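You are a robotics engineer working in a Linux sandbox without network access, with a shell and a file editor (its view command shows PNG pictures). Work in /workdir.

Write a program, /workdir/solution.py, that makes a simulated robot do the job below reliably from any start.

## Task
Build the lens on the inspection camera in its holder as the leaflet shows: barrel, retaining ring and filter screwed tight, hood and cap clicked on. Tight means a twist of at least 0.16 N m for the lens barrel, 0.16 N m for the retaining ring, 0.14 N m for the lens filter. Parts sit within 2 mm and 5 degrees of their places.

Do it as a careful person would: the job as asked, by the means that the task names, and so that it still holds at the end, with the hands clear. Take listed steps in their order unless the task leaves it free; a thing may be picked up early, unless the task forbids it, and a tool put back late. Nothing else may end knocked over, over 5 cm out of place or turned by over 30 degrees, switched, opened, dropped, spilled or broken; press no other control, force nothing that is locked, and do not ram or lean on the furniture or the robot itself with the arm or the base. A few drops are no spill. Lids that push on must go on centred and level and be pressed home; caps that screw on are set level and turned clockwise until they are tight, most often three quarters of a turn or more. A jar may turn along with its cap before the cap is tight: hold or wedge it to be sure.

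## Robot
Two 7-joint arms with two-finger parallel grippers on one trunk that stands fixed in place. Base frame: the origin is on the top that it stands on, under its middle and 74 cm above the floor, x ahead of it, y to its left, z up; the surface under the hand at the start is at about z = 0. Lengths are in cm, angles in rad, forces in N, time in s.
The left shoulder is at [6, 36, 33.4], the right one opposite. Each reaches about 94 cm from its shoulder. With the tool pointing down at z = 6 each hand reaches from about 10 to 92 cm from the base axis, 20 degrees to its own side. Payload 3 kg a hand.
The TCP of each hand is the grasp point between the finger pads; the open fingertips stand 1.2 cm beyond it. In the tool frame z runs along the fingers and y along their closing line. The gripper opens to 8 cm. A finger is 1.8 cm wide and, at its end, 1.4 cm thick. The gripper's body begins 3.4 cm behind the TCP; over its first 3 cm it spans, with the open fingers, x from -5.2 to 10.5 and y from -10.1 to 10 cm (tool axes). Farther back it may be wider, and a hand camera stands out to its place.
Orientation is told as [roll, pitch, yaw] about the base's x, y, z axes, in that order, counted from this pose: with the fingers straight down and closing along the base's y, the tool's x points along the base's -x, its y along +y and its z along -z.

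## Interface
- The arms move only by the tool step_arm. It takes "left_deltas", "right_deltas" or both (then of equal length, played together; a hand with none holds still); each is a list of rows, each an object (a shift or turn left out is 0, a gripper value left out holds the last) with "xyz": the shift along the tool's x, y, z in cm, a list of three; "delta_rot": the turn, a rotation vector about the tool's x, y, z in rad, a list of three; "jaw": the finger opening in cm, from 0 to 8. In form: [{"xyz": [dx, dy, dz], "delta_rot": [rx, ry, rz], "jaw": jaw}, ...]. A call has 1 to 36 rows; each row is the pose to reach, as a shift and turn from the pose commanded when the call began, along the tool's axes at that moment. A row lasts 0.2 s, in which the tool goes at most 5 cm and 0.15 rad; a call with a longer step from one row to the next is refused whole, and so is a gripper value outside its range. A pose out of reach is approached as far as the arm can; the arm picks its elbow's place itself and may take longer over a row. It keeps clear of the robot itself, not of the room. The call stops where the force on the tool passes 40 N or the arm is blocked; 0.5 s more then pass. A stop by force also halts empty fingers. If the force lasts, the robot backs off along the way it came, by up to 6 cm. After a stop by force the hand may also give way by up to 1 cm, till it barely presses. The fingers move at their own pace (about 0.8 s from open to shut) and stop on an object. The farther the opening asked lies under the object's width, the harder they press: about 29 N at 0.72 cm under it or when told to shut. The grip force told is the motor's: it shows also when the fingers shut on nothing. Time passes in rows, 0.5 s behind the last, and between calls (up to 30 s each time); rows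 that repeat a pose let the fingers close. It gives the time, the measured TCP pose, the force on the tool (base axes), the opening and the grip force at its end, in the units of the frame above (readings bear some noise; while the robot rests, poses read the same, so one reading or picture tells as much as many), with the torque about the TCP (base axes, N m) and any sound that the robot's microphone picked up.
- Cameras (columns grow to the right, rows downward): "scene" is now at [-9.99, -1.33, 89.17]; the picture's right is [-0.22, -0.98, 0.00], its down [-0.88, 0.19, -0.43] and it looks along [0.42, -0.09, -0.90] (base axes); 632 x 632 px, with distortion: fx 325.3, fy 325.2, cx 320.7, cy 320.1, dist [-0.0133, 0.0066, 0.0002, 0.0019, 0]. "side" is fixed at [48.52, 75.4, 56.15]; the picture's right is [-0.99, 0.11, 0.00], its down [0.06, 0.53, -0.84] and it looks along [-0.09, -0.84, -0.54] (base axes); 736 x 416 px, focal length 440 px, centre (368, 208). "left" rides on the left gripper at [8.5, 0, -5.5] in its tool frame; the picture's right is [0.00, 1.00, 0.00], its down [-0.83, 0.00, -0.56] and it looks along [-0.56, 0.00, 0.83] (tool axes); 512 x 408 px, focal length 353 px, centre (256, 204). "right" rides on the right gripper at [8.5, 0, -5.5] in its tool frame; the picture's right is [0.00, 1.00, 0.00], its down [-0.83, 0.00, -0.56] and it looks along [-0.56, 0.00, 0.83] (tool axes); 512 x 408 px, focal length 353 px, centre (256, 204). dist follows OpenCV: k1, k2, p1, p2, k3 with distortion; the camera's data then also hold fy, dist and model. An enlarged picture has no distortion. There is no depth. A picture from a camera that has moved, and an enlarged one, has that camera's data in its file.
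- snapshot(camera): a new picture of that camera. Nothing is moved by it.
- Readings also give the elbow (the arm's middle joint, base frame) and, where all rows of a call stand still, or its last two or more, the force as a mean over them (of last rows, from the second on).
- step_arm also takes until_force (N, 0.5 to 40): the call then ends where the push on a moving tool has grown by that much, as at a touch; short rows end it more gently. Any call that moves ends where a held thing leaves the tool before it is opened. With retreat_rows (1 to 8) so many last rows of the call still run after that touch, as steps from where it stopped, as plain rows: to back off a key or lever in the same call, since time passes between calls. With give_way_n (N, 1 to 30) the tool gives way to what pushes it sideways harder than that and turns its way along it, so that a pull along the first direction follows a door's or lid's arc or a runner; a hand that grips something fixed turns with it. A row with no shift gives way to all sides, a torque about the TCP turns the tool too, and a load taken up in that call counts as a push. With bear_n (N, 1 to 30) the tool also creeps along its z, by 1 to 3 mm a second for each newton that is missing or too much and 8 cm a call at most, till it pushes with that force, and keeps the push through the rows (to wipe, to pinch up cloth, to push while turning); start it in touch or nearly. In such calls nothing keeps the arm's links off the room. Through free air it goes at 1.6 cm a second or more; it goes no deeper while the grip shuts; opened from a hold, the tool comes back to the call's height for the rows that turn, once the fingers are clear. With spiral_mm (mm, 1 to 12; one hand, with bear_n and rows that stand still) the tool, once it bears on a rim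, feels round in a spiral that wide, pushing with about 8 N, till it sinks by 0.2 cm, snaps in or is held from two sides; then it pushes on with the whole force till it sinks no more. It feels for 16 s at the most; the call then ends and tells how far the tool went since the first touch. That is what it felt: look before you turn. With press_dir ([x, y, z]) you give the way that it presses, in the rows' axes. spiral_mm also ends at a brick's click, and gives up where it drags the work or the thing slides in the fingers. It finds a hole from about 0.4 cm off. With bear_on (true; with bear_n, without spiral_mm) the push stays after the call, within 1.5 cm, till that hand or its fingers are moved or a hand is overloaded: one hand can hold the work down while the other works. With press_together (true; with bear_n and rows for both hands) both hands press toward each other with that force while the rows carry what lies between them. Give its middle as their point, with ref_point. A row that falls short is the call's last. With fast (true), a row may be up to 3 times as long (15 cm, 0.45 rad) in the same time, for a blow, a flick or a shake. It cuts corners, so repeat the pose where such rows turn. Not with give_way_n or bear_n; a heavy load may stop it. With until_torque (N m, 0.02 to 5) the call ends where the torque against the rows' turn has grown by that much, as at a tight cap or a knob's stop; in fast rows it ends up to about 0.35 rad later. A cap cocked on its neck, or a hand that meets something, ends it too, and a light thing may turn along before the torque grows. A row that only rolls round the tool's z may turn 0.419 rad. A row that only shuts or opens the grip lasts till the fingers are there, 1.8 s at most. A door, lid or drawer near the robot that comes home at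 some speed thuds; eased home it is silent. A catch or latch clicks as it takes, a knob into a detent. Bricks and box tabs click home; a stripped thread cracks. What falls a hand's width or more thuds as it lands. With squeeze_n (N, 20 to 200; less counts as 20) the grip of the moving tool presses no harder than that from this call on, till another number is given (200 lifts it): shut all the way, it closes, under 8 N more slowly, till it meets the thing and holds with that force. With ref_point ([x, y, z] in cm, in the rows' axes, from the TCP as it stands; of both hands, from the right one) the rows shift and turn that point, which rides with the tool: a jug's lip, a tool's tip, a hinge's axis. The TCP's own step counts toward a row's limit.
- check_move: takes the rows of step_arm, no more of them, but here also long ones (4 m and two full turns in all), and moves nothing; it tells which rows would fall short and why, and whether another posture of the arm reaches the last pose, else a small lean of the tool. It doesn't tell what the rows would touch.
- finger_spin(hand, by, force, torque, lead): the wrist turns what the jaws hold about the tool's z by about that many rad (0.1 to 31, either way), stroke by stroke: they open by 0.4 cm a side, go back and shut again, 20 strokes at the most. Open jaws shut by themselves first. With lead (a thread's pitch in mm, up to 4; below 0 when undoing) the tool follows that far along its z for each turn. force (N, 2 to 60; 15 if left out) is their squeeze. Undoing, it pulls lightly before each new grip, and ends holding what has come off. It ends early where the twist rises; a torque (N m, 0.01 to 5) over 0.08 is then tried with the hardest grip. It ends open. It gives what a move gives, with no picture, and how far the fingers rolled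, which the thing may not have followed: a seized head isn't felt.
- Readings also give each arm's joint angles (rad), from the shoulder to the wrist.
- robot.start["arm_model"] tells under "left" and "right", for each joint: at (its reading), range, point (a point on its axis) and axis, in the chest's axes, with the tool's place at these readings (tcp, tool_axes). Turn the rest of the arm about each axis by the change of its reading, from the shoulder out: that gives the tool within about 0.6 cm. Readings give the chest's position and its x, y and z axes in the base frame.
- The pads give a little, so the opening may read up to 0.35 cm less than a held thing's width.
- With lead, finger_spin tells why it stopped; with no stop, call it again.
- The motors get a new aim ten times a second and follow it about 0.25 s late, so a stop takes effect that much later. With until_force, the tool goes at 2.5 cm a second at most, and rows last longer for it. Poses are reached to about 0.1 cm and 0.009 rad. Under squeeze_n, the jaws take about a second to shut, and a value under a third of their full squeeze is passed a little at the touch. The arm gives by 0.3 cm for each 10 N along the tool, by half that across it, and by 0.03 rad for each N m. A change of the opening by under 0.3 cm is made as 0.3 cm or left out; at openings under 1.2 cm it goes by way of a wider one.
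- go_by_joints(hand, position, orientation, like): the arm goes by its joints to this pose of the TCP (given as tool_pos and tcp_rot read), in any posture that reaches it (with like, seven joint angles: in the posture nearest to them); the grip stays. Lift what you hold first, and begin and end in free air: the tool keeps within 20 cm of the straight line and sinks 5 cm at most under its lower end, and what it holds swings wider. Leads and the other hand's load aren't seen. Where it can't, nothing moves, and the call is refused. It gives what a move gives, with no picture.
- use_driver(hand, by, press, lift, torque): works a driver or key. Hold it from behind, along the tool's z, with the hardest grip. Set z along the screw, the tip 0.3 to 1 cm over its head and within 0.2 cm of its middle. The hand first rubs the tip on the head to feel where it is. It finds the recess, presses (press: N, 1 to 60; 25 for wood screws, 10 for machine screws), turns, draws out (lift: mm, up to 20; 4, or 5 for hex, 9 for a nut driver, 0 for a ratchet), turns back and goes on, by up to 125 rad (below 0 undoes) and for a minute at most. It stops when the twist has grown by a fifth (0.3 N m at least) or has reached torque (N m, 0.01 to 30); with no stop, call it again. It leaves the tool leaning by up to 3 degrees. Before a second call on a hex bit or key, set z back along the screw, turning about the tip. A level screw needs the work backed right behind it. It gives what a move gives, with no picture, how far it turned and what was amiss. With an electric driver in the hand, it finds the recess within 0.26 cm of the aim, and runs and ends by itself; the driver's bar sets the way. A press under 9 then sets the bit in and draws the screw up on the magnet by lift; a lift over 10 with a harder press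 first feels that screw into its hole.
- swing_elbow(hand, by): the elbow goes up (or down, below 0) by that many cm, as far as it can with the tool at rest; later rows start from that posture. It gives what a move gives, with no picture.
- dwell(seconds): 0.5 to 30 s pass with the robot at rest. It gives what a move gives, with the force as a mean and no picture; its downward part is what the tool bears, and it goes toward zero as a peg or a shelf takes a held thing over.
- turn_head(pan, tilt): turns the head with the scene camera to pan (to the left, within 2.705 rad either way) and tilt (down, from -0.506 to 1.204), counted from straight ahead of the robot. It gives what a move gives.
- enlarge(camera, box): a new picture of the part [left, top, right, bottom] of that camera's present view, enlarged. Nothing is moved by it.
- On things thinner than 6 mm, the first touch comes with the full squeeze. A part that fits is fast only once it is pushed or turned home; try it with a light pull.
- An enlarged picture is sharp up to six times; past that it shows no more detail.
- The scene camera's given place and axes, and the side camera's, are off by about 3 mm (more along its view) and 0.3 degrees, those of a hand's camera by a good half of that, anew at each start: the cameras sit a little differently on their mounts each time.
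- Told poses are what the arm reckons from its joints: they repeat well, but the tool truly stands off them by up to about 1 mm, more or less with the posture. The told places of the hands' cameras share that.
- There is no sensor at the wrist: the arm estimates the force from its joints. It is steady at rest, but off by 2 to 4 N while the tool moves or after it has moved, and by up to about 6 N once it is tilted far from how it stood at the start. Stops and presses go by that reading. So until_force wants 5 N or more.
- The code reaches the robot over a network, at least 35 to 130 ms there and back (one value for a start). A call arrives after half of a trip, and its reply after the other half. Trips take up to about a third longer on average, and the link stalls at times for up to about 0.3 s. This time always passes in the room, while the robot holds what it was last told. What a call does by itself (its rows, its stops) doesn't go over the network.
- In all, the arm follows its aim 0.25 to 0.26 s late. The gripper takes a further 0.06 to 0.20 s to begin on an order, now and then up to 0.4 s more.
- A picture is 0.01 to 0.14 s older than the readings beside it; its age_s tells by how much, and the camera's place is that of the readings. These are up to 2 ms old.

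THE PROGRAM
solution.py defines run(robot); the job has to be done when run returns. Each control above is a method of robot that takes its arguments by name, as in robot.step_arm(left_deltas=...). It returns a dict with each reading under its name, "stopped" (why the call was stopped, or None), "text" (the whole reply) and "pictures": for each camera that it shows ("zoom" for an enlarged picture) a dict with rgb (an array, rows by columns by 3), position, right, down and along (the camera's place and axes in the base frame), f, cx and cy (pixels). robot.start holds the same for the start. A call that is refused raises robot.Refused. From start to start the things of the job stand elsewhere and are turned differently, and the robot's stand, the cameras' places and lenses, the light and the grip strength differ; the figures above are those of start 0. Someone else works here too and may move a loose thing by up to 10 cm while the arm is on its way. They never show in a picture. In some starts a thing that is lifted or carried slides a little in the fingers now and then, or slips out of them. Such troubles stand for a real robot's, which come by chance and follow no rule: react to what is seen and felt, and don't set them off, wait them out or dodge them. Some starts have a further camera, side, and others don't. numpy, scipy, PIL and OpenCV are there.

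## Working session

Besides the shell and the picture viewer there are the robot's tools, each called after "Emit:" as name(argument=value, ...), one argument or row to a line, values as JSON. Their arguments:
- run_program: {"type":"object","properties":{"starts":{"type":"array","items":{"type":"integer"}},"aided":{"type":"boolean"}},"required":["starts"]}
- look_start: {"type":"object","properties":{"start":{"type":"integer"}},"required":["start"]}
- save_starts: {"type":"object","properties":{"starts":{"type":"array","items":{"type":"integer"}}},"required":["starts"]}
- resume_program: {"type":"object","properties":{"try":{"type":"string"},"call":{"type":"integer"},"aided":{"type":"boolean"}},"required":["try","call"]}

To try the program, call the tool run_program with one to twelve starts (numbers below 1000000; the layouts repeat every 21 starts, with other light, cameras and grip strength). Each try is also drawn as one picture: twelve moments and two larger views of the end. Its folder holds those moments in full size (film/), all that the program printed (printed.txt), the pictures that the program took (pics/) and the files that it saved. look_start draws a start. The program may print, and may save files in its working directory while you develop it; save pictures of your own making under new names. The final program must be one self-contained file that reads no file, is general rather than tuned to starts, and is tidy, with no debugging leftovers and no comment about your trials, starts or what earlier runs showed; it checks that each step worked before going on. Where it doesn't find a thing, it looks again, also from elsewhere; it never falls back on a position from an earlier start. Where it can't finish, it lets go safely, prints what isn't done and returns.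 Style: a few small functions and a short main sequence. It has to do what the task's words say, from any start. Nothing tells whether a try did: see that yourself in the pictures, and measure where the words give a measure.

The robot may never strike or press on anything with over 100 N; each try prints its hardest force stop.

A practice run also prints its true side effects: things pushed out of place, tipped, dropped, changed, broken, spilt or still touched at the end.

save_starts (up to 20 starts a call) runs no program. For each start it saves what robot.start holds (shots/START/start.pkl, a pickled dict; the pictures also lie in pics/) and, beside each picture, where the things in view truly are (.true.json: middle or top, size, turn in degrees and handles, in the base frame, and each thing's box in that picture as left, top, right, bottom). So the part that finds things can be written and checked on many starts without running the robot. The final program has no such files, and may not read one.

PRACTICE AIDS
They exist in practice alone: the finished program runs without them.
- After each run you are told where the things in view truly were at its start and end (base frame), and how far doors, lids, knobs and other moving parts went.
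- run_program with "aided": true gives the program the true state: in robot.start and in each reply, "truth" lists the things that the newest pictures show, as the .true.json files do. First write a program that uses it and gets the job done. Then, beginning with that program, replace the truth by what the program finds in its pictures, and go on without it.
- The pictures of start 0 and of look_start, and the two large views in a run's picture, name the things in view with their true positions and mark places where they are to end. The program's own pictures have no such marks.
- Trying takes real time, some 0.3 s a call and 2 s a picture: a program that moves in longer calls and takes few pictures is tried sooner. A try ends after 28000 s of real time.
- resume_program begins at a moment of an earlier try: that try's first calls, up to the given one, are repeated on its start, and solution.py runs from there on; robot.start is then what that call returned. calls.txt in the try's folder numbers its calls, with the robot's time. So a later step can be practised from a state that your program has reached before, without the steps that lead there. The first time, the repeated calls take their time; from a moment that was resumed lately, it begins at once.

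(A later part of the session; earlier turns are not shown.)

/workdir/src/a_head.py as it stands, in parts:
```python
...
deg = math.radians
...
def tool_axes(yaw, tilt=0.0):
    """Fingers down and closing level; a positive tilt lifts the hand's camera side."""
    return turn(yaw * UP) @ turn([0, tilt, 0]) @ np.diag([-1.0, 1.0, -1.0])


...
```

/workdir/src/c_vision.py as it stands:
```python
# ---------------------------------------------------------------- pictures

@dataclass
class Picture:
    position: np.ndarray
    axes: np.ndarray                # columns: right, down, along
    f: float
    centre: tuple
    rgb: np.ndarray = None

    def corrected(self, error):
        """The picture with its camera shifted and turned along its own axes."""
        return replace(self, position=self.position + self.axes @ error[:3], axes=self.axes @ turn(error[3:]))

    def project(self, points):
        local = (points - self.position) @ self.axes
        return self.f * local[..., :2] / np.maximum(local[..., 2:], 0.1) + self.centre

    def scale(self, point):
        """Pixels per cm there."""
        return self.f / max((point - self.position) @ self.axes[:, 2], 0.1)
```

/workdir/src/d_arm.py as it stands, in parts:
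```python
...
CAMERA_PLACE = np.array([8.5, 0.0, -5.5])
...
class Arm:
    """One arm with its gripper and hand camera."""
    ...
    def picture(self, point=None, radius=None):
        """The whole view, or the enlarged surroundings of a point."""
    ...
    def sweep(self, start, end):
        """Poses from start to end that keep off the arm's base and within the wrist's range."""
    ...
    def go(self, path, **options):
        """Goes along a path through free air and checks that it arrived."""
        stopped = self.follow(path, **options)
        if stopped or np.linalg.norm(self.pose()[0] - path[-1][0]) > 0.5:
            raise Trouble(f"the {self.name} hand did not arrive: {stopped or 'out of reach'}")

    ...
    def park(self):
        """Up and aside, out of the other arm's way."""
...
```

View /workdir/out/w.png

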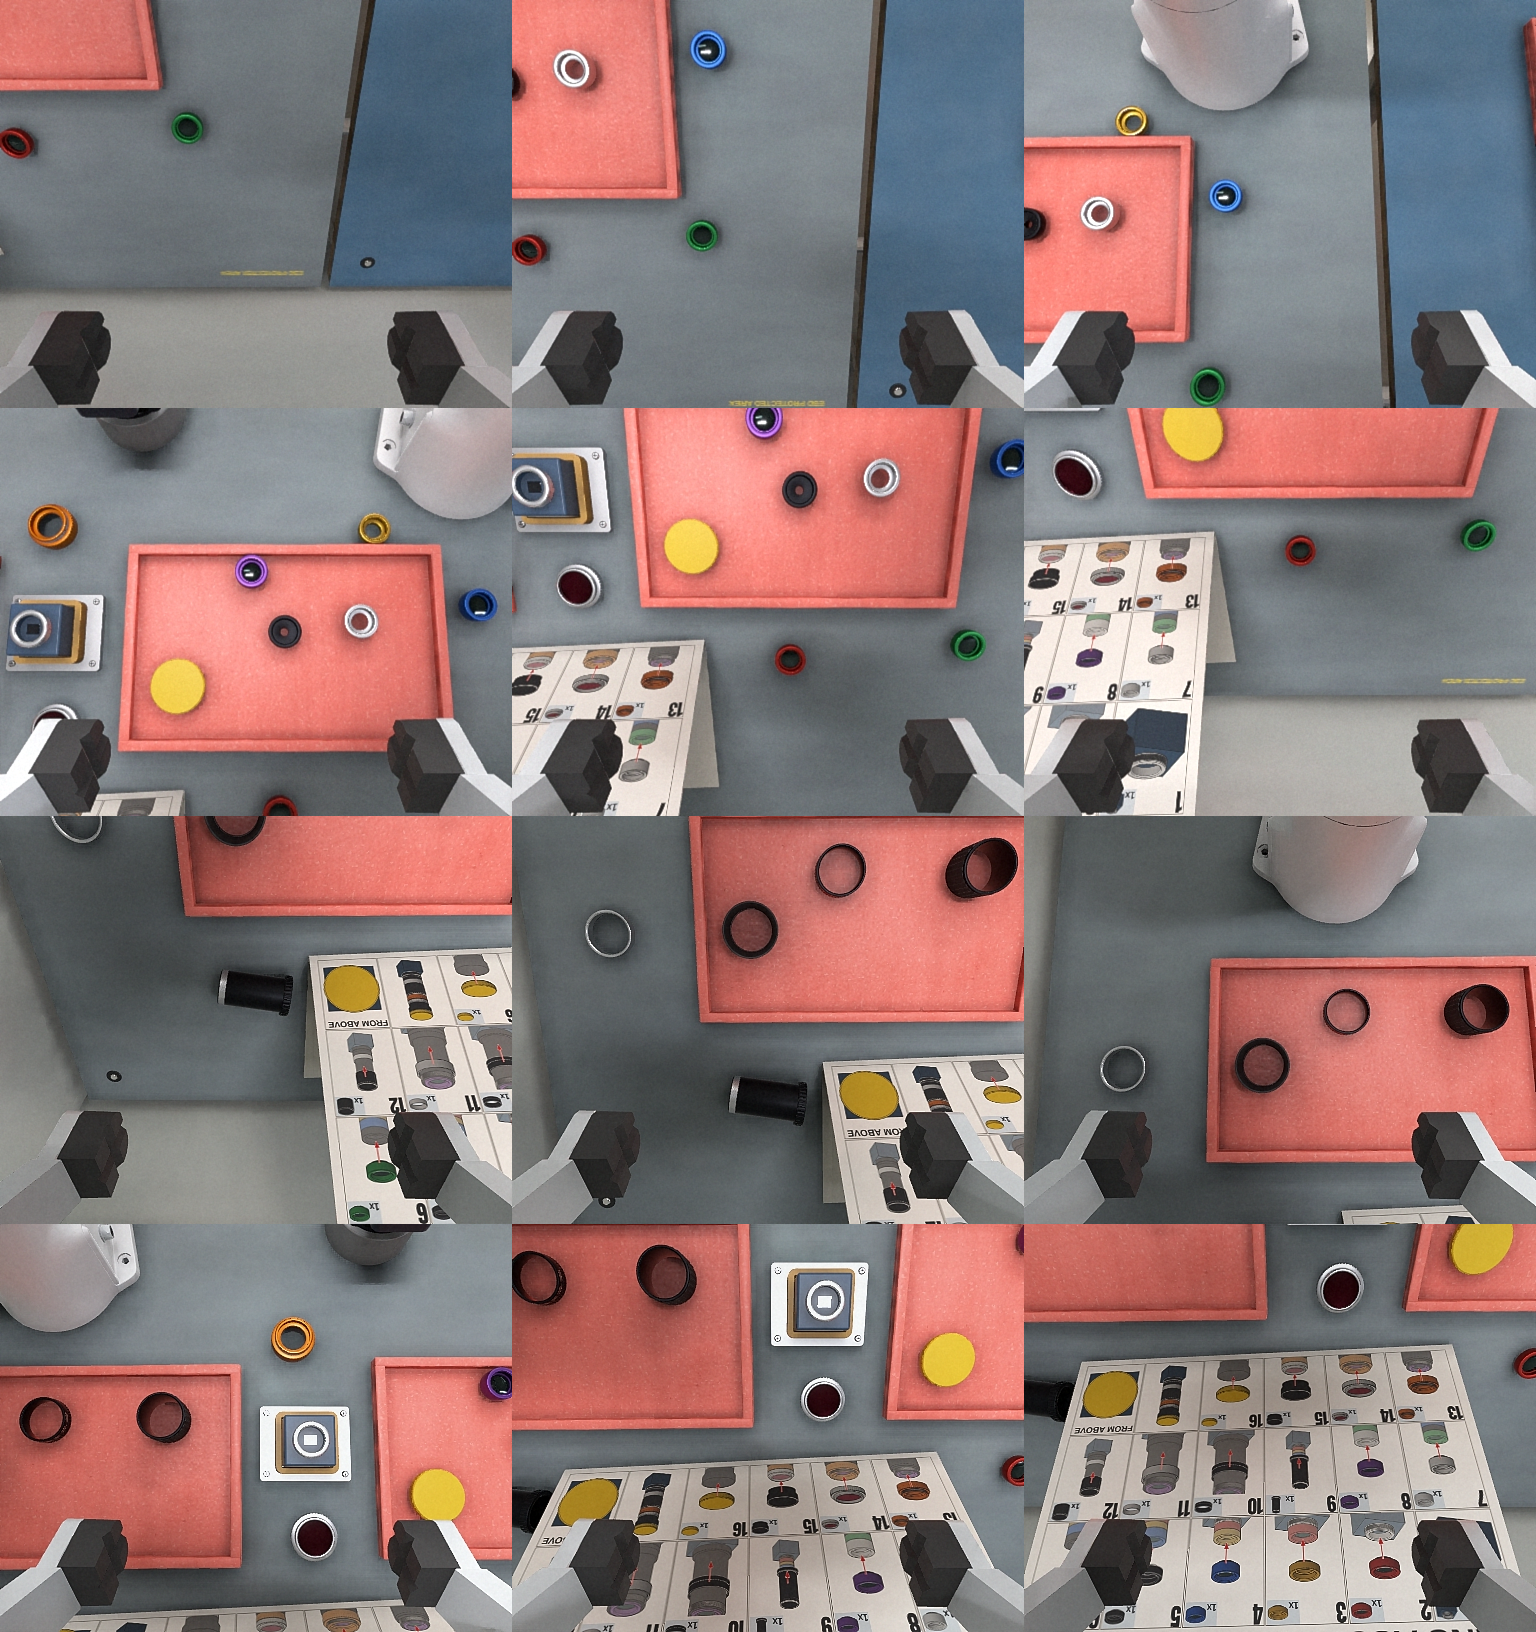

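View /workdir/out/z.png

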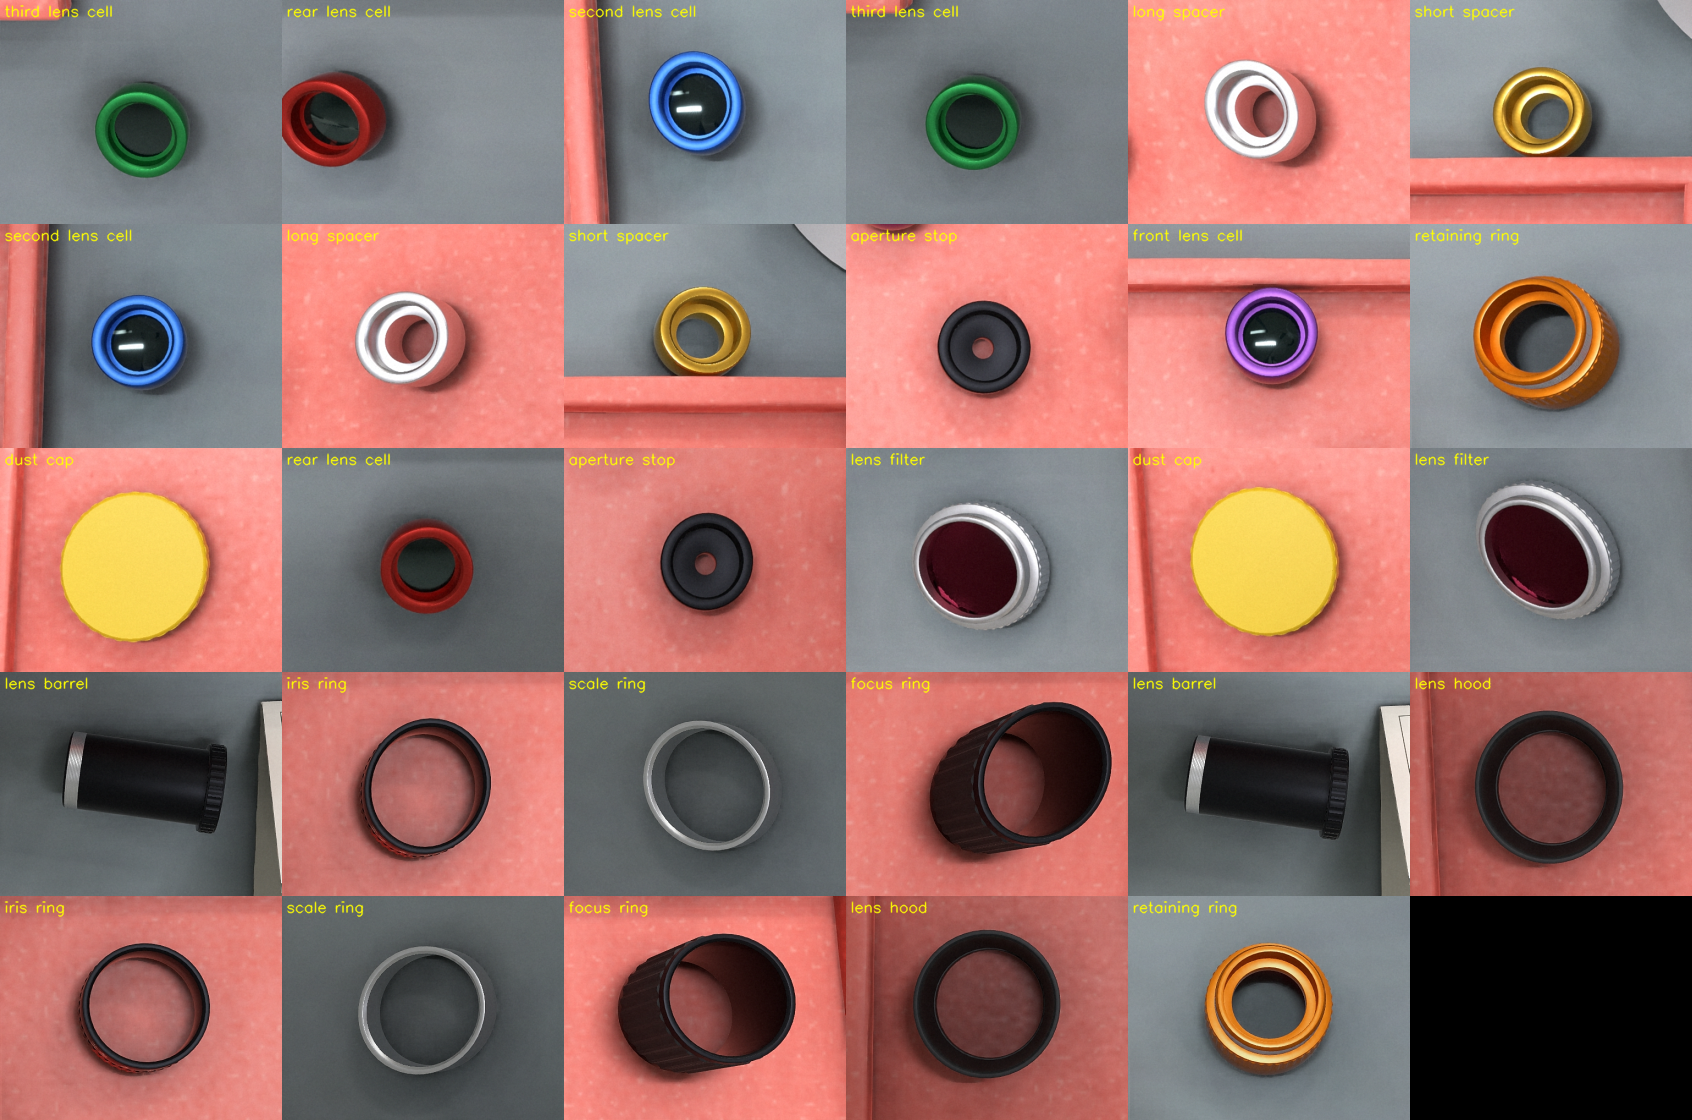

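```bash
cd /workdir && cat > dev/e2.py <<'E'


def run(robot):
    import pickle
    readings=dict(robot.start); arms=[Arm(robot,n,readings) for n in('left','right')]
    for a in arms: a.park()
    T={t['name']:t for t in robot.start['truth']}
    W=[]
    for a in arms:
        for y,tilts in((42,(0,20,42)),(13,(42,20,0))):
            for t in tilts:
                R=tool_axes(0,deg(t)); p=np.array([{0:27,20:29,42:29}[t],a.side*y,38.])-R@CAMERA_PLACE
                a.go(a.sweep(a.aim,(p,R)),jaw=8)
                W.append((a.name,vars(a.picture())))
                for th in robot.snapshot(camera=a.name).get('truth',[]) if t==20 else []: T[th['name']+('' if th['name']!='kit tray' else str(th['centre'][1]>0))]=th
        a.park()
    pickle.dump((T,W,[],None),open('D.pkl','wb'))
E
cat src/a_head.py src/c_vision.py src/d_arm.py dev/e2.py > solution.py
```

```text
(no output)
```

Emit:
run_program(
  starts=[0,1,2,3,4,5,6,7,8,9,10,11],
  aided=true,
)

```text
start 0: the program ran to its end; ended at 37 s after 32 calls; force stops 0; side effects: none; picture: runs/010_start0/film.png
truly, at the start (base frame, cm): rear lens cell middle [48.9, 31.8, 0.7], turned 146.0 degrees; short spacer middle [45.3, -12.6, 0.6], turned -172.0 degrees; second lens cell middle [9.9, -10.2, 0.8], turned -55.0 degrees; aperture stop middle [38.8, -8.2, 0.7], turned -129.0 degrees; third lens cell middle [19.1, -12.1, 0.7], turned -47.0 degrees; long spacer middle [13.6, 6.1, 0.9], turned 151.0 degrees; front lens cell middle [28.0, 22.9, 1.6], turned 147.0 degrees; iris ring middle [18.1, -42.0, 0.7], turned -3.0 degrees; scale ring middle [25.5, -50.3, 1.4], turned -52.0 degrees; focus ring middle [39.0, -23.7, 2.6], turned 153.0 degrees; lens barrel middle [36.6, -46.7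, 3.0], turned -155.0 degrees; retaining ring middle [17.7, -22.2, 1.0], turned -25.0 degrees; lens filter middle [29.7, -58.9, 0.7], turned -177.0 degrees; lens hood middle [48.9, -39.8, 1.3], turned 0.0 degrees; dust cap middle [32.4, 4.8, 1.5], turned 18.0 degrees; kit tray middle [32.0, -37.3, 0.9], turned -90.0 degrees
truly, at the end (base frame, cm): rear lens cell middle [48.9, 31.8, 0.7], turned 146.0 degrees; short spacer middle [45.3, -12.6, 0.6], turned -172.0 degrees; second lens cell middle [9.9, -10.2, 0.8], turned -55.0 degrees; aperture stop middle [38.8, -8.2, 0.7], turned -129.0 degrees; third lens cell middle [19.1, -12.1, 0.7], turned -47.0 degrees; long spacer middle [13.6, 6.1, 0.9], turned 151.0 degrees; front lens cell middle [28.0, 22.9, 1.6], turned 147.0 degrees; iris ring middle [18.1, -42.0, 0.7], turned -3.0 degrees; scale ring middle [25.5, -50.3, 1.4], turned -52.0 degrees; focus ring middle [39.0, -23.7, 2.6], turned 153.0 degrees; lens barrel middle [36.6, -46.7, 3.0], turned -155.0 degrees; retaining ring middle [17.7, -22.2, 1.0], turned -25.0 degrees; lens filter middle [29.7, -58.9, 0.7], turned -177.0 degrees; lens hood middle [48.9, -39.8, 1.3], turned 0.0 degrees; dust cap middle [32.4, 4.8, 1.5], turned 18.0 degrees

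start 1: the program crashed; ended at 6 s after 2 calls; force stops 1, the hardest at 40 N; side effects: none; picture: runs/010_start1/film.png
truly, at the start (base frame, cm): rear lens cell middle [47.2, 43.5, 0.7], turned -98.0 degrees; short spacer middle [34.3, 26.7, 1.4], turned -107.0 degrees; second lens cell middle [44.4, 10.9, 0.8], turned 51.0 degrees; aperture stop middle [18.5, 10.9, 0.7], turned 115.0 degrees; third lens cell middle [45.1, 24.8, 0.7], turned 1.0 degrees; long spacer middle [38.7, 41.2, 1.7], turned -7.0 degrees; front lens cell middle [12.2, 15.7, 0.8], turned -103.0 degrees; iris ring middle [29.0, -16.6, 1.5], turned -77.0 degrees; scale ring middle [26.0, -40.4, 0.6], turned -179.0 degrees; focus ring middle [43.0, 2.7, 1.8], turned -24.0 degrees; lens barrel middle [8.2, -22.1, 2.2], turned 33.0 degrees; retaining ring middle [29.1, -27.0, 1.8], turned 75.0 degrees; lens filter middle [16.5, -24.0, 0.7], turned -8.0 degrees; lens hood middle [37.7, -10.4, 2.1], turned -30.0 degrees; dust cap middle [27.3, 38.9, 1.5], turned 163.0 degrees; kit tray middle [32.0, 31.2, 0.9], turned -90.0 degrees
truly, at the end (base frame, cm): rear lens cell middle [47.2, 43.5, 0.7], turned -98.0 degrees; short spacer middle [34.3, 26.7, 1.4], turned -107.0 degrees; second lens cell middle [44.4, 10.9, 0.8], turned 51.0 degrees; aperture stop middle [18.5, 10.9, 0.7], turned 115.0 degrees; third lens cell middle [45.1, 24.8, 0.7], turned 1.0 degrees; long spacer middle [38.7, 41.2, 1.7], turned -7.0 degrees; front lens cell middle [12.2, 15.7, 0.8], turned -103.0 degrees; iris ring middle [29.0, -16.6, 1.5], turned -77.0 degrees; scale ring middle [26.0, -40.4, 0.6], turned -179.0 degrees; focus ring middle [43.0, 2.7, 1.8], turned -24.0 degrees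; lens barrel middle [8.2, -22.1, 2.2], turned 33.0 degrees; retaining ring middle [29.1, -27.0, 1.8], turned 75.0 degrees; lens filter middle [16.5, -24.0, 0.7], turned -8.0 degrees; lens hood middle [37.7, -10.4, 2.1], turned -30.0 degrees; dust cap middle [27.3, 38.9, 1.5], turned 163.0 degrees
Traceback (most recent call last):
  File "solution.py", line 260, in run
    for a in arms: a.park()
                   ~~~~~~^^
  File "solution.py", line 252, in park
    self.go([raised, *self.sweep(raised, (p, self.facing(p)))])
    ~~~~~~~^^^^^^^^^^^^^^^^^^^^^^^^^^^^^^^^^^^^^^^^^^^^^^^^^^^^
  File "solution.py", line 239, in go
    raise Trouble(f"the {self.name} hand did not arrive: {stopped or 'out of reach'}")
<run_path>.Trouble: the right hand did not arrive: stopped in row 16 (right hand): the force on the tool passed its limit at 40 N (the readings are from after the stop); the commanded pose is now the measured one

start 2: the program crashed; ended at 7 s after 2 calls; force stops 1, the hardest at 50 N; side effects: none; picture: runs/010_start2/film.png
truly, at the start (base frame, cm): rear lens cell middle [35.4, 19.1, 1.5], turned -40.0 degrees; short spacer middle [18.0, 32.8, 0.6], turned -119.0 degrees; second lens cell middle [31.0, 44.4, 1.6], turned 101.0 degrees; aperture stop middle [36.3, 32.6, 1.5], turned -73.0 degrees; third lens cell middle [29.5, 51.7, 0.7], turned 115.0 degrees; long spacer middle [50.6, 35.7, 0.9], turned 91.0 degrees; front lens cell middle [30.0, 31.6, 1.6], turned 31.0 degrees; iris ring middle [14.1, -20.8, 0.7], turned -175.0 degrees; scale ring middle [36.0, -29.9, 1.4], turned 139.0 degrees; focus ring middle [30.1, -3.6, 2.6], turned -143.0 degrees; lens barrel middle [40.6, -7.0, 3.0], turned 73.0 degrees; retaining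 ring middle [27.2, -12.0, 1.8], turned 178.0 degrees; lens filter middle [19.9, 6.5, 0.7], turned -123.0 degrees; lens hood middle [26.6, -31.3, 2.1], turned -84.0 degrees; dust cap middle [40.9, 8.4, 0.7], turned 107.0 degrees; leaflet middle [58.3, 1.1, 13.3], turned -96.0 degrees
truly, at the end (base frame, cm): rear lens cell middle [35.4, 19.1, 1.5], turned -40.0 degrees; short spacer middle [18.0, 32.8, 0.6], turned -119.0 degrees; second lens cell middle [31.0, 44.4, 1.6], turned 101.0 degrees; aperture stop middle [36.3, 32.6, 1.5], turned -73.0 degrees; third lens cell middle [29.5, 51.7, 0.7], turned 115.0 degrees; long spacer middle [50.6, 35.7, 0.9], turned 91.0 degrees; front lens cell middle [30.0, 31.6, 1.6], turned 31.0 degrees; iris ring middle [14.1, -20.8, 0.7], turned -175.0 degrees; scale ring middle [36.0, -29.9, 1.4], turned 139.0 degrees; focus ring middle [30.1, -3.6, 2.6], turned -143.0 degrees; lens barrel middle [40.6, -7.0, 3.0], turned 73.0 degrees; retaining ring middle [27.2, -12.0, 1.8], turned 178.0 degrees; lens filter middle [19.9, 6.5, 0.7], turned -123.0 degrees; lens hood middle [26.6, -31.3, 2.1], turned -84.0 degrees; dust cap middle [40.9, 8.4, 0.7], turned 107.0 degrees
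Traceback (most recent call last):
  File "solution.py", line 260, in run
    for a in arms: a.park()
                   ~~~~~~^^
  File "solution.py", line 252, in park
    self.go([raised, *self.sweep(raised, (p, self.facing(p)))])
    ~~~~~~~^^^^^^^^^^^^^^^^^^^^^^^^^^^^^^^^^^^^^^^^^^^^^^^^^^^^
  File "solution.py", line 239, in go
    raise Trouble(f"the {self.name} hand did not arrive: {stopped or 'out of reach'}")
<run_path>.Trouble: the right hand did not arrive: stopped in row 19 (right hand): the force on the tool passed its limit at 50 N (the readings are from after the stop); the commanded pose is now the measured one

start 3: the program crashed; ended at 6 s after 2 calls; force stops 1, the hardest at 51 N; side effects: none; picture: runs/010_start3/film.png
truly, at the start (base frame, cm): rear lens cell middle [50.2, 36.2, 0.7], turned -101.0 degrees; short spacer middle [43.3, 5.2, 0.6], turned -111.0 degrees; second lens cell middle [18.7, 5.4, 0.8], turned 57.0 degrees; aperture stop middle [40.8, 50.2, 0.7], turned -17.0 degrees; third lens cell middle [25.6, 36.5, 1.5], turned 4.0 degrees; long spacer middle [26.8, 21.1, 1.7], turned 158.0 degrees; front lens cell middle [35.5, 19.8, 1.6], turned 114.0 degrees; iris ring middle [26.1, -15.0, 1.5], turned 150.0 degrees; scale ring middle [8.3, -20.7, 0.6], turned -92.0 degrees; focus ring middle [37.3, -41.2, 1.8], turned 179.0 degrees; lens barrel middle [38.3, -29.3, 3.0], turned -92.0 degrees; retaining ring middle [35.4, -8.4, 1.8], turned 63.0 degrees; lens filter middle [30.3, -24.4, 1.5], turned 14.0 degrees; lens hood middle [37.9, -19.0, 2.1], turned 98.0 degrees; dust cap middle [18.8, 20.8, 0.7], turned -147.0 degrees; leaflet middle [59.2, 3.0, 13.3], turned -85.0 degrees
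truly, at the end (base frame, cm): rear lens cell middle [50.2, 36.2, 0.7], turned -101.0 degrees; short spacer middle [43.3, 5.2, 0.6], turned -111.0 degrees; second lens cell middle [18.7, 5.4, 0.8], turned 57.0 degrees; aperture stop middle [40.8, 50.2, 0.7], turned -17.0 degrees; third lens cell middle [25.6, 36.5, 1.5], turned 4.0 degrees; long spacer middle [26.8, 21.1, 1.7], turned 158.0 degrees; front lens cell middle [35.5, 19.8, 1.6], turned 114.0 degrees; iris ring middle [26.1, -15.0, 1.5], turned 150.0 degrees; scale ring middle [8.3, -20.7, 0.6], turned -92.0 degrees; focus ring middle [37.3, -41.2, 1.8], turned 179.0 degrees; lens barrel middle [38.3, -29.3, 3.0], turned -92.0 degrees; retaining ring middle [35.4, -8.4, 1.8], turned 63.0 degrees; lens filter middle [30.3, -24.4, 1.5], turned 14.0 degrees; lens hood middle [37.9, -19.0, 2.1], turned 98.0 degrees; dust cap middle [18.8, 20.8, 0.7], turned -147.0 degrees
Traceback (most recent call last):
  File "solution.py", line 260, in run
    for a in arms: a.park()
                   ~~~~~~^^
  File "solution.py", line 252, in park
    self.go([raised, *self.sweep(raised, (p, self.facing(p)))])
    ~~~~~~~^^^^^^^^^^^^^^^^^^^^^^^^^^^^^^^^^^^^^^^^^^^^^^^^^^^^
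  File "solution.py", line 239, in go
    raise Trouble(f"the {self.name} hand did not arrive: {stopped or 'out of reach'}")
<run_path>.Trouble: the right hand did not arrive: stopped in row 15 (right hand): the force on the tool passed its limit at 51 N (the readings are from after the stop); the commanded pose is now the measured one

start 4: the program ran to its end; ended at 37 s after 32 calls; force stops 0; side effects: none; picture: runs/010_start4/film.png
truly, at the start (base frame, cm): rear lens cell middle [28.6, 42.8, 0.7], turned 123.0 degrees; short spacer middle [24.8, 18.7, 1.4], turned -74.0 degrees; second lens cell middle [55.3, 30.4, 0.8], turned -1.0 degrees; aperture stop middle [55.6, 24.0, 0.7], turned -75.0 degrees; third lens cell middle [40.3, -4.5, 0.7], turned 88.0 degrees; long spacer middle [7.8, 11.0, 0.9], turned 160.0 degrees; front lens cell middle [31.3, 21.2, 1.6], turned -90.0 degrees; iris ring middle [12.5, -11.8, 0.7], turned 50.0 degrees; scale ring middle [41.3, -50.3, 0.6], turned 79.0 degrees; focus ring middle [37.5, -33.0, 2.6], turned -84.0 degrees; lens barrel middle [50.9, -30.8, 2.2], turned 40.0 degrees; retaining ring middle [30.5, -14.5, 1.8], turned -135.0 degrees; lens filter middle [27.2, -28.6, 1.5], turned 101.0 degrees; lens hood middle [21.4, -4.1, 1.3], turned -129.0 degrees; dust cap middle [38.6, 8.5, 1.5], turned 2.0 degrees; leaflet middle [57.9, -2.6, 13.3], turned -92.0 degrees
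truly, at the end (base frame, cm): rear lens cell middle [28.6, 42.8, 0.7], turned 123.0 degrees; short spacer middle [24.8, 18.7, 1.4], turned -74.0 degrees; second lens cell middle [55.3, 30.4, 0.8], turned -1.0 degrees; aperture stop middle [55.6, 24.0, 0.7], turned -75.0 degrees; third lens cell middle [40.3, -4.5, 0.7], turned 88.0 degrees; long spacer middle [7.8, 11.0, 0.9], turned 160.0 degrees; front lens cell middle [31.3, 21.2, 1.6], turned -90.0 degrees; iris ring middle [12.5, -11.8, 0.7], turned 50.0 degrees; scale ring middle [41.3, -50.3, 0.6], turned 79.0 degrees; focus ring middle [37.5, -33.0, 2.6], turned -84.0 degrees; lens barrel middle [50.9, -30.8, 2.2], turned 40.0 degrees; retaining ring middle [30.5, -14.5, 1.8], turned -135.0 degrees; lens filter middle [27.2, -28.6, 1.5], turned 101.0 degrees; lens hood middle [21.4, -4.1, 1.3], turned -129.0 degrees; dust cap middle [38.6, 8.5, 1.5], turned 2.0 degrees

start 5: the program crashed; ended at 7 s after 2 calls; force stops 1, the hardest at 50 N; side effects: none; picture: runs/010_start5/film.png
truly, at the start (base frame, cm): rear lens cell middle [30.3, 27.6, 1.5], turned 150.0 degrees; short spacer middle [47.7, 39.4, 0.6], turned -151.0 degrees; second lens cell middle [36.2, 54.5, 0.8], turned 100.0 degrees; aperture stop middle [38.2, 4.6, 0.7], turned 177.0 degrees; third lens cell middle [21.1, 26.0, 1.5], turned -73.0 degrees; long spacer middle [22.7, 44.7, 1.7], turned 66.0 degrees; front lens cell middle [40.1, 25.1, 0.8], turned -158.0 degrees; iris ring middle [31.8, -20.8, 1.5], turned -64.0 degrees; scale ring middle [14.0, -11.8, 0.6], turned 174.0 degrees; focus ring middle [31.7, -8.0, 2.6], turned 93.0 degrees; lens barrel middle [35.3, -39.6, 2.2], turned -13.0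 degrees; retaining ring middle [11.1, 12.7, 1.0], turned 115.0 degrees; lens filter middle [22.7, -4.6, 1.5], turned 31.0 degrees; lens hood middle [44.9, -24.3, 1.3], turned 94.0 degrees; dust cap middle [10.5, 21.3, 0.7], turned -79.0 degrees; leaflet middle [54.6, 8.0, 13.3], turned -92.0 degrees
truly, at the end (base frame, cm): rear lens cell middle [30.3, 27.6, 1.5], turned 150.0 degrees; short spacer middle [47.7, 39.4, 0.6], turned -151.0 degrees; second lens cell middle [36.2, 54.5, 0.8], turned 100.0 degrees; aperture stop middle [38.2, 4.6, 0.7], turned 177.0 degrees; third lens cell middle [21.1, 26.0, 1.5], turned -73.0 degrees; long spacer middle [22.7, 44.7, 1.7], turned 66.0 degrees; front lens cell middle [40.1, 25.1, 0.8], turned -158.0 degrees; iris ring middle [31.8, -20.8, 1.5], turned -64.0 degrees; scale ring middle [14.0, -11.8, 0.6], turned 174.0 degrees; focus ring middle [31.7, -8.0, 2.6], turned 93.0 degrees; lens barrel middle [35.3, -39.6, 2.2], turned -13.0 degrees; retaining ring middle [11.1, 12.7, 1.0], turned 115.0 degrees; lens filter middle [22.7, -4.6, 1.5], turned 31.0 degrees; lens hood middle [44.9, -24.3, 1.3], turned 94.0 degrees; dust cap middle [10.5, 21.3, 0.7], turned -79.0 degrees
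Traceback (most recent call last):
  File "solution.py", line 260, in run
    for a in arms: a.park()
                   ~~~~~~^^
  File "solution.py", line 252, in park
    self.go([raised, *self.sweep(raised, (p, self.facing(p)))])
    ~~~~~~~^^^^^^^^^^^^^^^^^^^^^^^^^^^^^^^^^^^^^^^^^^^^^^^^^^^^
  File "solution.py", line 239, in go
    raise Trouble(f"the {self.name} hand did not arrive: {stopped or 'out of reach'}")
<run_path>.Trouble: the right hand did not arrive: stopped in row 17 (right hand): the force on the tool passed its limit at 50 N (the readings are from after the stop); the commanded pose is now the measured one

start 6: the program crashed; ended at 6 s after 2 calls; force stops 1, the hardest at 40 N; side effects: none; picture: runs/010_start6/film.png
truly, at the start (base frame, cm): rear lens cell middle [41.7, 51.6, 0.7], turned 137.0 degrees; short spacer middle [49.6, 38.2, 0.6], turned 164.0 degrees; second lens cell middle [36.9, 27.8, 1.6], turned -56.0 degrees; aperture stop middle [45.2, 23.7, 0.7], turned -3.0 degrees; third lens cell middle [10.5, 9.6, 0.7], turned -72.0 degrees; long spacer middle [19.6, 43.6, 0.9], turned -157.0 degrees; front lens cell middle [26.1, 22.4, 1.6], turned 146.0 degrees; iris ring middle [7.9, -18.8, 0.7], turned 2.0 degrees; scale ring middle [39.7, -31.7, 1.4], turned 179.0 degrees; focus ring middle [37.8, -22.0, 2.6], turned -128.0 degrees; lens barrel middle [39.2, -6.7, 3.0], turned 57.0 degrees; retaining ring middle [43.3, 5.4, 1.0], turned -172.0 degrees; lens filter middle [31.7, -5.7, 1.5], turned 2.0 degrees; lens hood middle [18.2, -8.2, 1.3], turned 173.0 degrees; dust cap middle [20.8, 8.6, 0.7], turned -53.0 degrees; leaflet middle [59.5, -1.1, 13.3], turned -89.0 degrees
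truly, at the end (base frame, cm): rear lens cell middle [41.7, 51.6, 0.7], turned 137.0 degrees; short spacer middle [49.6, 38.2, 0.6], turned 164.0 degrees; second lens cell middle [36.9, 27.8, 1.6], turned -56.0 degrees; aperture stop middle [45.2, 23.7, 0.7], turned -3.0 degrees; third lens cell middle [10.5, 9.6, 0.7], turned -72.0 degrees; long spacer middle [19.6, 43.6, 0.9], turned -157.0 degrees; front lens cell middle [26.1, 22.4, 1.6], turned 146.0 degrees; iris ring middle [7.9, -18.8, 0.7], turned 2.0 degrees; scale ring middle [39.7, -31.7, 1.4], turned 179.0 degrees; focus ring middle [37.8, -22.0, 2.6], turned -128.0 degrees; lens barrel middle [39.2, -6.7, 3.0], turned 57.0 degrees; retaining ring middle [43.3, 5.4, 1.0], turned -172.0 degrees; lens filter middle [31.7, -5.7, 1.5], turned 2.0 degrees; lens hood middle [18.2, -8.2, 1.3], turned 173.0 degrees; dust cap middle [20.8, 8.6, 0.7], turned -53.0 degrees
Traceback (most recent call last):
  File "solution.py", line 260, in run
    for a in arms: a.park()
                   ~~~~~~^^
  File "solution.py", line 252, in park
    self.go([raised, *self.sweep(raised, (p, self.facing(p)))])
    ~~~~~~~^^^^^^^^^^^^^^^^^^^^^^^^^^^^^^^^^^^^^^^^^^^^^^^^^^^^
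  File "solution.py", line 239, in go
    raise Trouble(f"the {self.name} hand did not arrive: {stopped or 'out of reach'}")
<run_path>.Trouble: the right hand did not arrive: stopped in row 20 (right hand): the force on the tool passed its limit at 40 N (the readings are from after the stop); the commanded pose is now the measured one

start 7: the program ran to its end; ended at 35 s after 32 calls; force stops 0; side effects: none; picture: runs/010_start7/film.png
truly, at the start (base frame, cm): rear lens cell middle [19.7, 27.7, 0.7], turned -43.0 degrees; short spacer middle [42.0, 0.8, 0.6], turned -67.0 degrees; second lens cell middle [39.4, 23.0, 1.6], turned 85.0 degrees; aperture stop middle [44.1, 39.2, 0.7], turned 152.0 degrees; third lens cell middle [34.9, 16.6, 1.5], turned 36.0 degrees; long spacer middle [27.9, 43.5, 0.9], turned 91.0 degrees; front lens cell middle [28.4, 9.7, 1.6], turned -26.0 degrees; iris ring middle [28.6, -28.9, 1.5], turned 25.0 degrees; scale ring middle [25.4, -47.3, 0.6], turned -106.0 degrees; focus ring middle [34.1, -39.7, 2.6], turned 74.0 degrees; lens barrel middle [38.7, -51.0, 2.2], turned 20.0 degrees; retaining ring middle [19.9, -2.1, 1.0], turned -26.0 degrees; lens filter middle [15.4, -26.1, 0.7], turned -124.0 degrees; lens hood middle [37.8, -19.8, 2.1], turned 27.0 degrees; dust cap middle [8.4, 9.4, 0.7], turned 70.0 degrees; leaflet middle [59.3, -12.8, 13.3], turned -96.0 degrees
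truly, at the end (base frame, cm): rear lens cell middle [19.7, 27.7, 0.7], turned -43.0 degrees; short spacer middle [42.0, 0.8, 0.6], turned -67.0 degrees; second lens cell middle [39.4, 23.0, 1.6], turned 85.0 degrees; aperture stop middle [44.1, 39.2, 0.7], turned 152.0 degrees; third lens cell middle [34.9, 16.6, 1.5], turned 36.0 degrees; long spacer middle [27.9, 43.5, 0.9], turned 91.0 degrees; front lens cell middle [28.4, 9.7, 1.6], turned -26.0 degrees; iris ring middle [28.6, -28.9, 1.5], turned 25.0 degrees; scale ring middle [25.4, -47.3, 0.6], turned -106.0 degrees; focus ring middle [34.1, -39.7, 2.6], turned 74.0 degrees; lens barrel middle [38.7, -51.0, 2.2], turned 20.0 degrees; retaining ring middle [19.9, -2.1, 1.0], turned -26.0 degrees; lens filter middle [15.4, -26.1, 0.7], turned -124.0 degrees; lens hood middle [37.8, -19.8, 2.1], turned 27.0 degrees; dust cap middle [8.4, 9.4, 0.7], turned 70.0 degrees

start 8: the program ran to its end; ended at 35 s after 32 calls; force stops 0; side effects: none; picture: runs/010_start8/film.png
truly, at the start (base frame, cm): rear lens cell middle [48.5, 10.7, 0.7], turned 26.0 degrees; short spacer middle [9.6, 2.1, 0.6], turned 16.0 degrees; second lens cell middle [28.9, 4.3, 1.6], turned 25.0 degrees; aperture stop middle [34.7, 34.6, 0.7], turned 60.0 degrees; third lens cell middle [9.4, 14.1, 0.7], turned 44.0 degrees; long spacer middle [36.3, 16.3, 1.7], turned -67.0 degrees; front lens cell middle [24.5, 13.1, 1.6], turned 75.0 degrees; iris ring middle [31.3, -34.7, 1.5], turned 35.0 degrees; scale ring middle [31.3, -52.7, 1.4], turned -87.0 degrees; focus ring middle [40.5, -46.7, 2.6], turned -42.0 degrees; lens barrel middle [14.7, -47.5, 2.2], turned 90.0 degrees; retaining ring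 middle [20.2, -10.0, 1.0], turned 85.0 degrees; lens filter middle [33.2, -43.6, 1.5], turned -87.0 degrees; lens hood middle [40.9, -31.7, 2.1], turned -136.0 degrees; dust cap middle [36.2, 0.4, 1.5], turned -90.0 degrees; kit tray middle [34.8, -40.7, 0.9], turned -87.0 degrees
truly, at the end (base frame, cm): rear lens cell middle [48.5, 10.7, 0.7], turned 26.0 degrees; short spacer middle [9.6, 2.1, 0.6], turned 16.0 degrees; second lens cell middle [28.9, 4.3, 1.6], turned 25.0 degrees; aperture stop middle [34.7, 34.6, 0.7], turned 60.0 degrees; third lens cell middle [9.4, 14.1, 0.7], turned 44.0 degrees; long spacer middle [36.3, 16.3, 1.7], turned -67.0 degrees; front lens cell middle [24.5, 13.1, 1.6], turned 75.0 degrees; iris ring middle [31.3, -34.7, 1.5], turned 35.0 degrees; scale ring middle [31.3, -52.7, 1.4], turned -87.0 degrees; focus ring middle [40.5, -46.7, 2.6], turned -42.0 degrees; lens barrel middle [14.7, -47.5, 2.2], turned 90.0 degrees; retaining ring middle [20.2, -10.0, 1.0], turned 85.0 degrees; lens filter middle [33.2, -43.6, 1.5], turned -87.0 degrees; lens hood middle [40.9, -31.7, 2.1], turned -136.0 degrees; dust cap middle [36.2, 0.4, 1.5], turned -90.0 degrees

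start 9: the program crashed; ended at 7 s after 2 calls; force stops 1, the hardest at 51 N; side effects: none; picture: runs/010_start9/film.png
truly, at the start (base frame, cm): rear lens cell middle [46.4, 8.0, 0.7], turned 73.0 degrees; short spacer middle [44.9, 42.3, 1.4], turned -142.0 degrees; second lens cell middle [17.7, 42.2, 0.8], turned 56.0 degrees; aperture stop middle [28.3, 32.2, 1.5], turned -144.0 degrees; third lens cell middle [33.8, 42.4, 1.5], turned 74.0 degrees; long spacer middle [34.3, 17.3, 1.7], turned 56.0 degrees; front lens cell middle [47.6, 30.1, 0.8], turned -24.0 degrees; iris ring middle [19.0, -2.0, 0.7], turned 8.0 degrees; scale ring middle [27.8, -29.0, 1.4], turned -90.0 degrees; focus ring middle [36.2, -26.1, 2.6], turned 176.0 degrees; lens barrel middle [28.9, -40.8, 2.2], turned -19.0 degrees; retaining ring middle [13.0, -14.7, 1.0], turned 87.0 degrees; lens filter middle [47.2, -23.0, 0.7], turned -4.0 degrees; lens hood middle [37.8, -7.5, 2.1], turned -166.0 degrees; dust cap middle [18.5, 7.3, 0.7], turned 32.0 degrees; kit tray middle [35.1, 30.7, 0.9], turned -99.0 degrees
truly, at the end (base frame, cm): rear lens cell middle [46.4, 8.0, 0.7], turned 73.0 degrees; short spacer middle [44.9, 42.3, 1.4], turned -142.0 degrees; second lens cell middle [17.7, 42.2, 0.8], turned 56.0 degrees; aperture stop middle [28.3, 32.2, 1.5], turned -144.0 degrees; third lens cell middle [33.8, 42.4, 1.5], turned 74.0 degrees; long spacer middle [34.3, 17.3, 1.7], turned 56.0 degrees; front lens cell middle [47.6, 30.1, 0.8], turned -24.0 degrees; iris ring middle [19.0, -2.0, 0.7], turned 8.0 degrees; scale ring middle [27.8, -29.0, 1.4], turned -90.0 degrees; focus ring middle [36.2, -26.1, 2.6], turned 176.0 degrees; lens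 barrel middle [28.9, -40.8, 2.2], turned -19.0 degrees; lens filter middle [47.2, -23.0, 0.7], turned -4.0 degrees; lens hood middle [37.8, -7.5, 2.1], turned -166.0 degrees; dust cap middle [18.5, 7.3, 0.7], turned 32.0 degrees
Traceback (most recent call last):
  File "solution.py", line 260, in run
    for a in arms: a.park()
                   ~~~~~~^^
  File "solution.py", line 252, in park
    self.go([raised, *self.sweep(raised, (p, self.facing(p)))])
    ~~~~~~~^^^^^^^^^^^^^^^^^^^^^^^^^^^^^^^^^^^^^^^^^^^^^^^^^^^^
  File "solution.py", line 239, in go
    raise Trouble(f"the {self.name} hand did not arrive: {stopped or 'out of reach'}")
<run_path>.Trouble: the right hand did not arrive: stopped in row 16 (right hand): the force on the tool passed its limit at 51 N (the readings are from after the stop); the commanded pose is now the measured one

start 10: the program ran to its end; ended at 35 s after 32 calls; force stops 0; side effects: none; picture: runs/010_start10/film.png
truly, at the start (base frame, cm): rear lens cell middle [32.2, 7.5, 1.5], turned -15.0 degrees; short spacer middle [26.2, 11.8, 1.4], turned -128.0 degrees; second lens cell middle [24.8, 25.3, 1.6], turned -122.0 degrees; aperture stop middle [5.8, 23.2, 0.7], turned 26.0 degrees; third lens cell middle [39.3, -5.6, 0.7], turned 148.0 degrees; long spacer middle [29.6, 18.2, 1.7], turned 116.0 degrees; front lens cell middle [19.6, 14.3, 0.8], turned -59.0 degrees; iris ring middle [18.1, -3.8, 0.7], turned 146.0 degrees; scale ring middle [37.3, -21.9, 1.4], turned 69.0 degrees; focus ring middle [36.6, -14.5, 2.6], turned 2.0 degrees; lens barrel middle [20.6, -48.3, 2.2], turned 22.0 degrees; retaining ring middle [25.7, -23.1, 1.8], turned 173.0 degrees; lens filter middle [28.9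, -37.5, 1.5], turned -141.0 degrees; lens hood middle [16.2, -12.4, 1.3], turned -15.0 degrees; dust cap middle [48.5, 33.4, 0.7], turned -2.0 degrees; leaflet middle [55.1, 0.2, 13.3], turned -92.0 degrees
truly, at the end (base frame, cm): rear lens cell middle [32.2, 7.5, 1.5], turned -15.0 degrees; short spacer middle [26.2, 11.8, 1.4], turned -128.0 degrees; second lens cell middle [24.8, 25.3, 1.6], turned -122.0 degrees; aperture stop middle [5.8, 23.2, 0.7], turned 26.0 degrees; third lens cell middle [39.3, -5.6, 0.7], turned 148.0 degrees; long spacer middle [29.6, 18.2, 1.7], turned 116.0 degrees; front lens cell middle [19.6, 14.3, 0.8], turned -59.0 degrees; iris ring middle [18.1, -3.8, 0.7], turned 146.0 degrees; scale ring middle [37.3, -21.9, 1.4], turned 69.0 degrees; focus ring middle [36.6, -14.5, 2.6], turned 2.0 degrees; lens barrel middle [20.6, -48.3, 2.2], turned 22.0 degrees; retaining ring middle [25.7, -23.1, 1.8], turned 173.0 degrees; lens filter middle [28.9, -37.5, 1.5], turned -141.0 degrees; lens hood middle [16.2, -12.4, 1.3], turned -15.0 degrees; dust cap middle [48.5, 33.4, 0.7], turned -2.0 degrees

start 11: the program ran to its end; ended at 33 s after 32 calls; force stops 0; side effects: none; picture: runs/010_start11/film.png
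truly, at the start (base frame, cm): rear lens cell middle [30.1, 39.6, 0.7], turned 176.0 degrees; short spacer middle [22.9, -4.9, 0.6], turned 171.0 degrees; second lens cell middle [24.6, 34.5, 1.6], turned 104.0 degrees; aperture stop middle [35.9, 19.6, 1.5], turned 56.0 degrees; third lens cell middle [39.1, 27.6, 1.5], turned -5.0 degrees; long spacer middle [5.0, 14.3, 0.9], turned -19.0 degrees; front lens cell middle [50.2, 32.1, 0.8], turned -10.0 degrees; iris ring middle [21.5, -24.6, 0.7], turned 153.0 degrees; scale ring middle [31.7, -44.8, 1.4], turned -133.0 degrees; focus ring middle [40.1, -17.7, 2.6], turned 161.0 degrees; lens barrel middle [39.9, -27.3, 3.0], turned -125.0 degrees; retaining ring middle [29.8, -23.9, 1.8], turned 173.0 degrees; lens filter middle [22.7, -37.4, 0.7], turned 50.0 degrees; lens hood middle [39.9, -3.8, 1.3], turned 103.0 degrees; dust cap middle [30.1, 11.0, 1.5], turned 116.0 degrees; leaflet middle [60.5, -10.5, 13.3], turned -91.0 degrees
truly, at the end (base frame, cm): rear lens cell middle [30.1, 39.6, 0.7], turned 176.0 degrees; short spacer middle [22.9, -4.9, 0.6], turned 171.0 degrees; second lens cell middle [24.6, 34.5, 1.6], turned 104.0 degrees; aperture stop middle [35.9, 19.6, 1.5], turned 56.0 degrees; third lens cell middle [39.1, 27.6, 1.5], turned -5.0 degrees; long spacer middle [5.0, 14.3, 0.9], turned -19.0 degrees; front lens cell middle [50.2, 32.1, 0.8], turned -10.0 degrees; iris ring middle [21.5, -24.6, 0.7], turned 153.0 degrees; scale ring middle [31.7, -44.8, 1.4], turned -133.0 degrees; focus ring middle [40.1, -17.7, 2.6], turned 161.0 degrees; lens barrel middle [39.9, -27.3, 3.0], turned -125.0 degrees; retaining ring middle [29.8, -23.9, 1.8], turned 173.0 degrees; lens filter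 middle [22.7, -37.4, 0.7], turned 50.0 degrees; lens hood middle [39.9, -3.8, 1.3], turned 103.0 degrees; dust cap middle [30.1, 11.0, 1.5], turned 116.0 degrees
```

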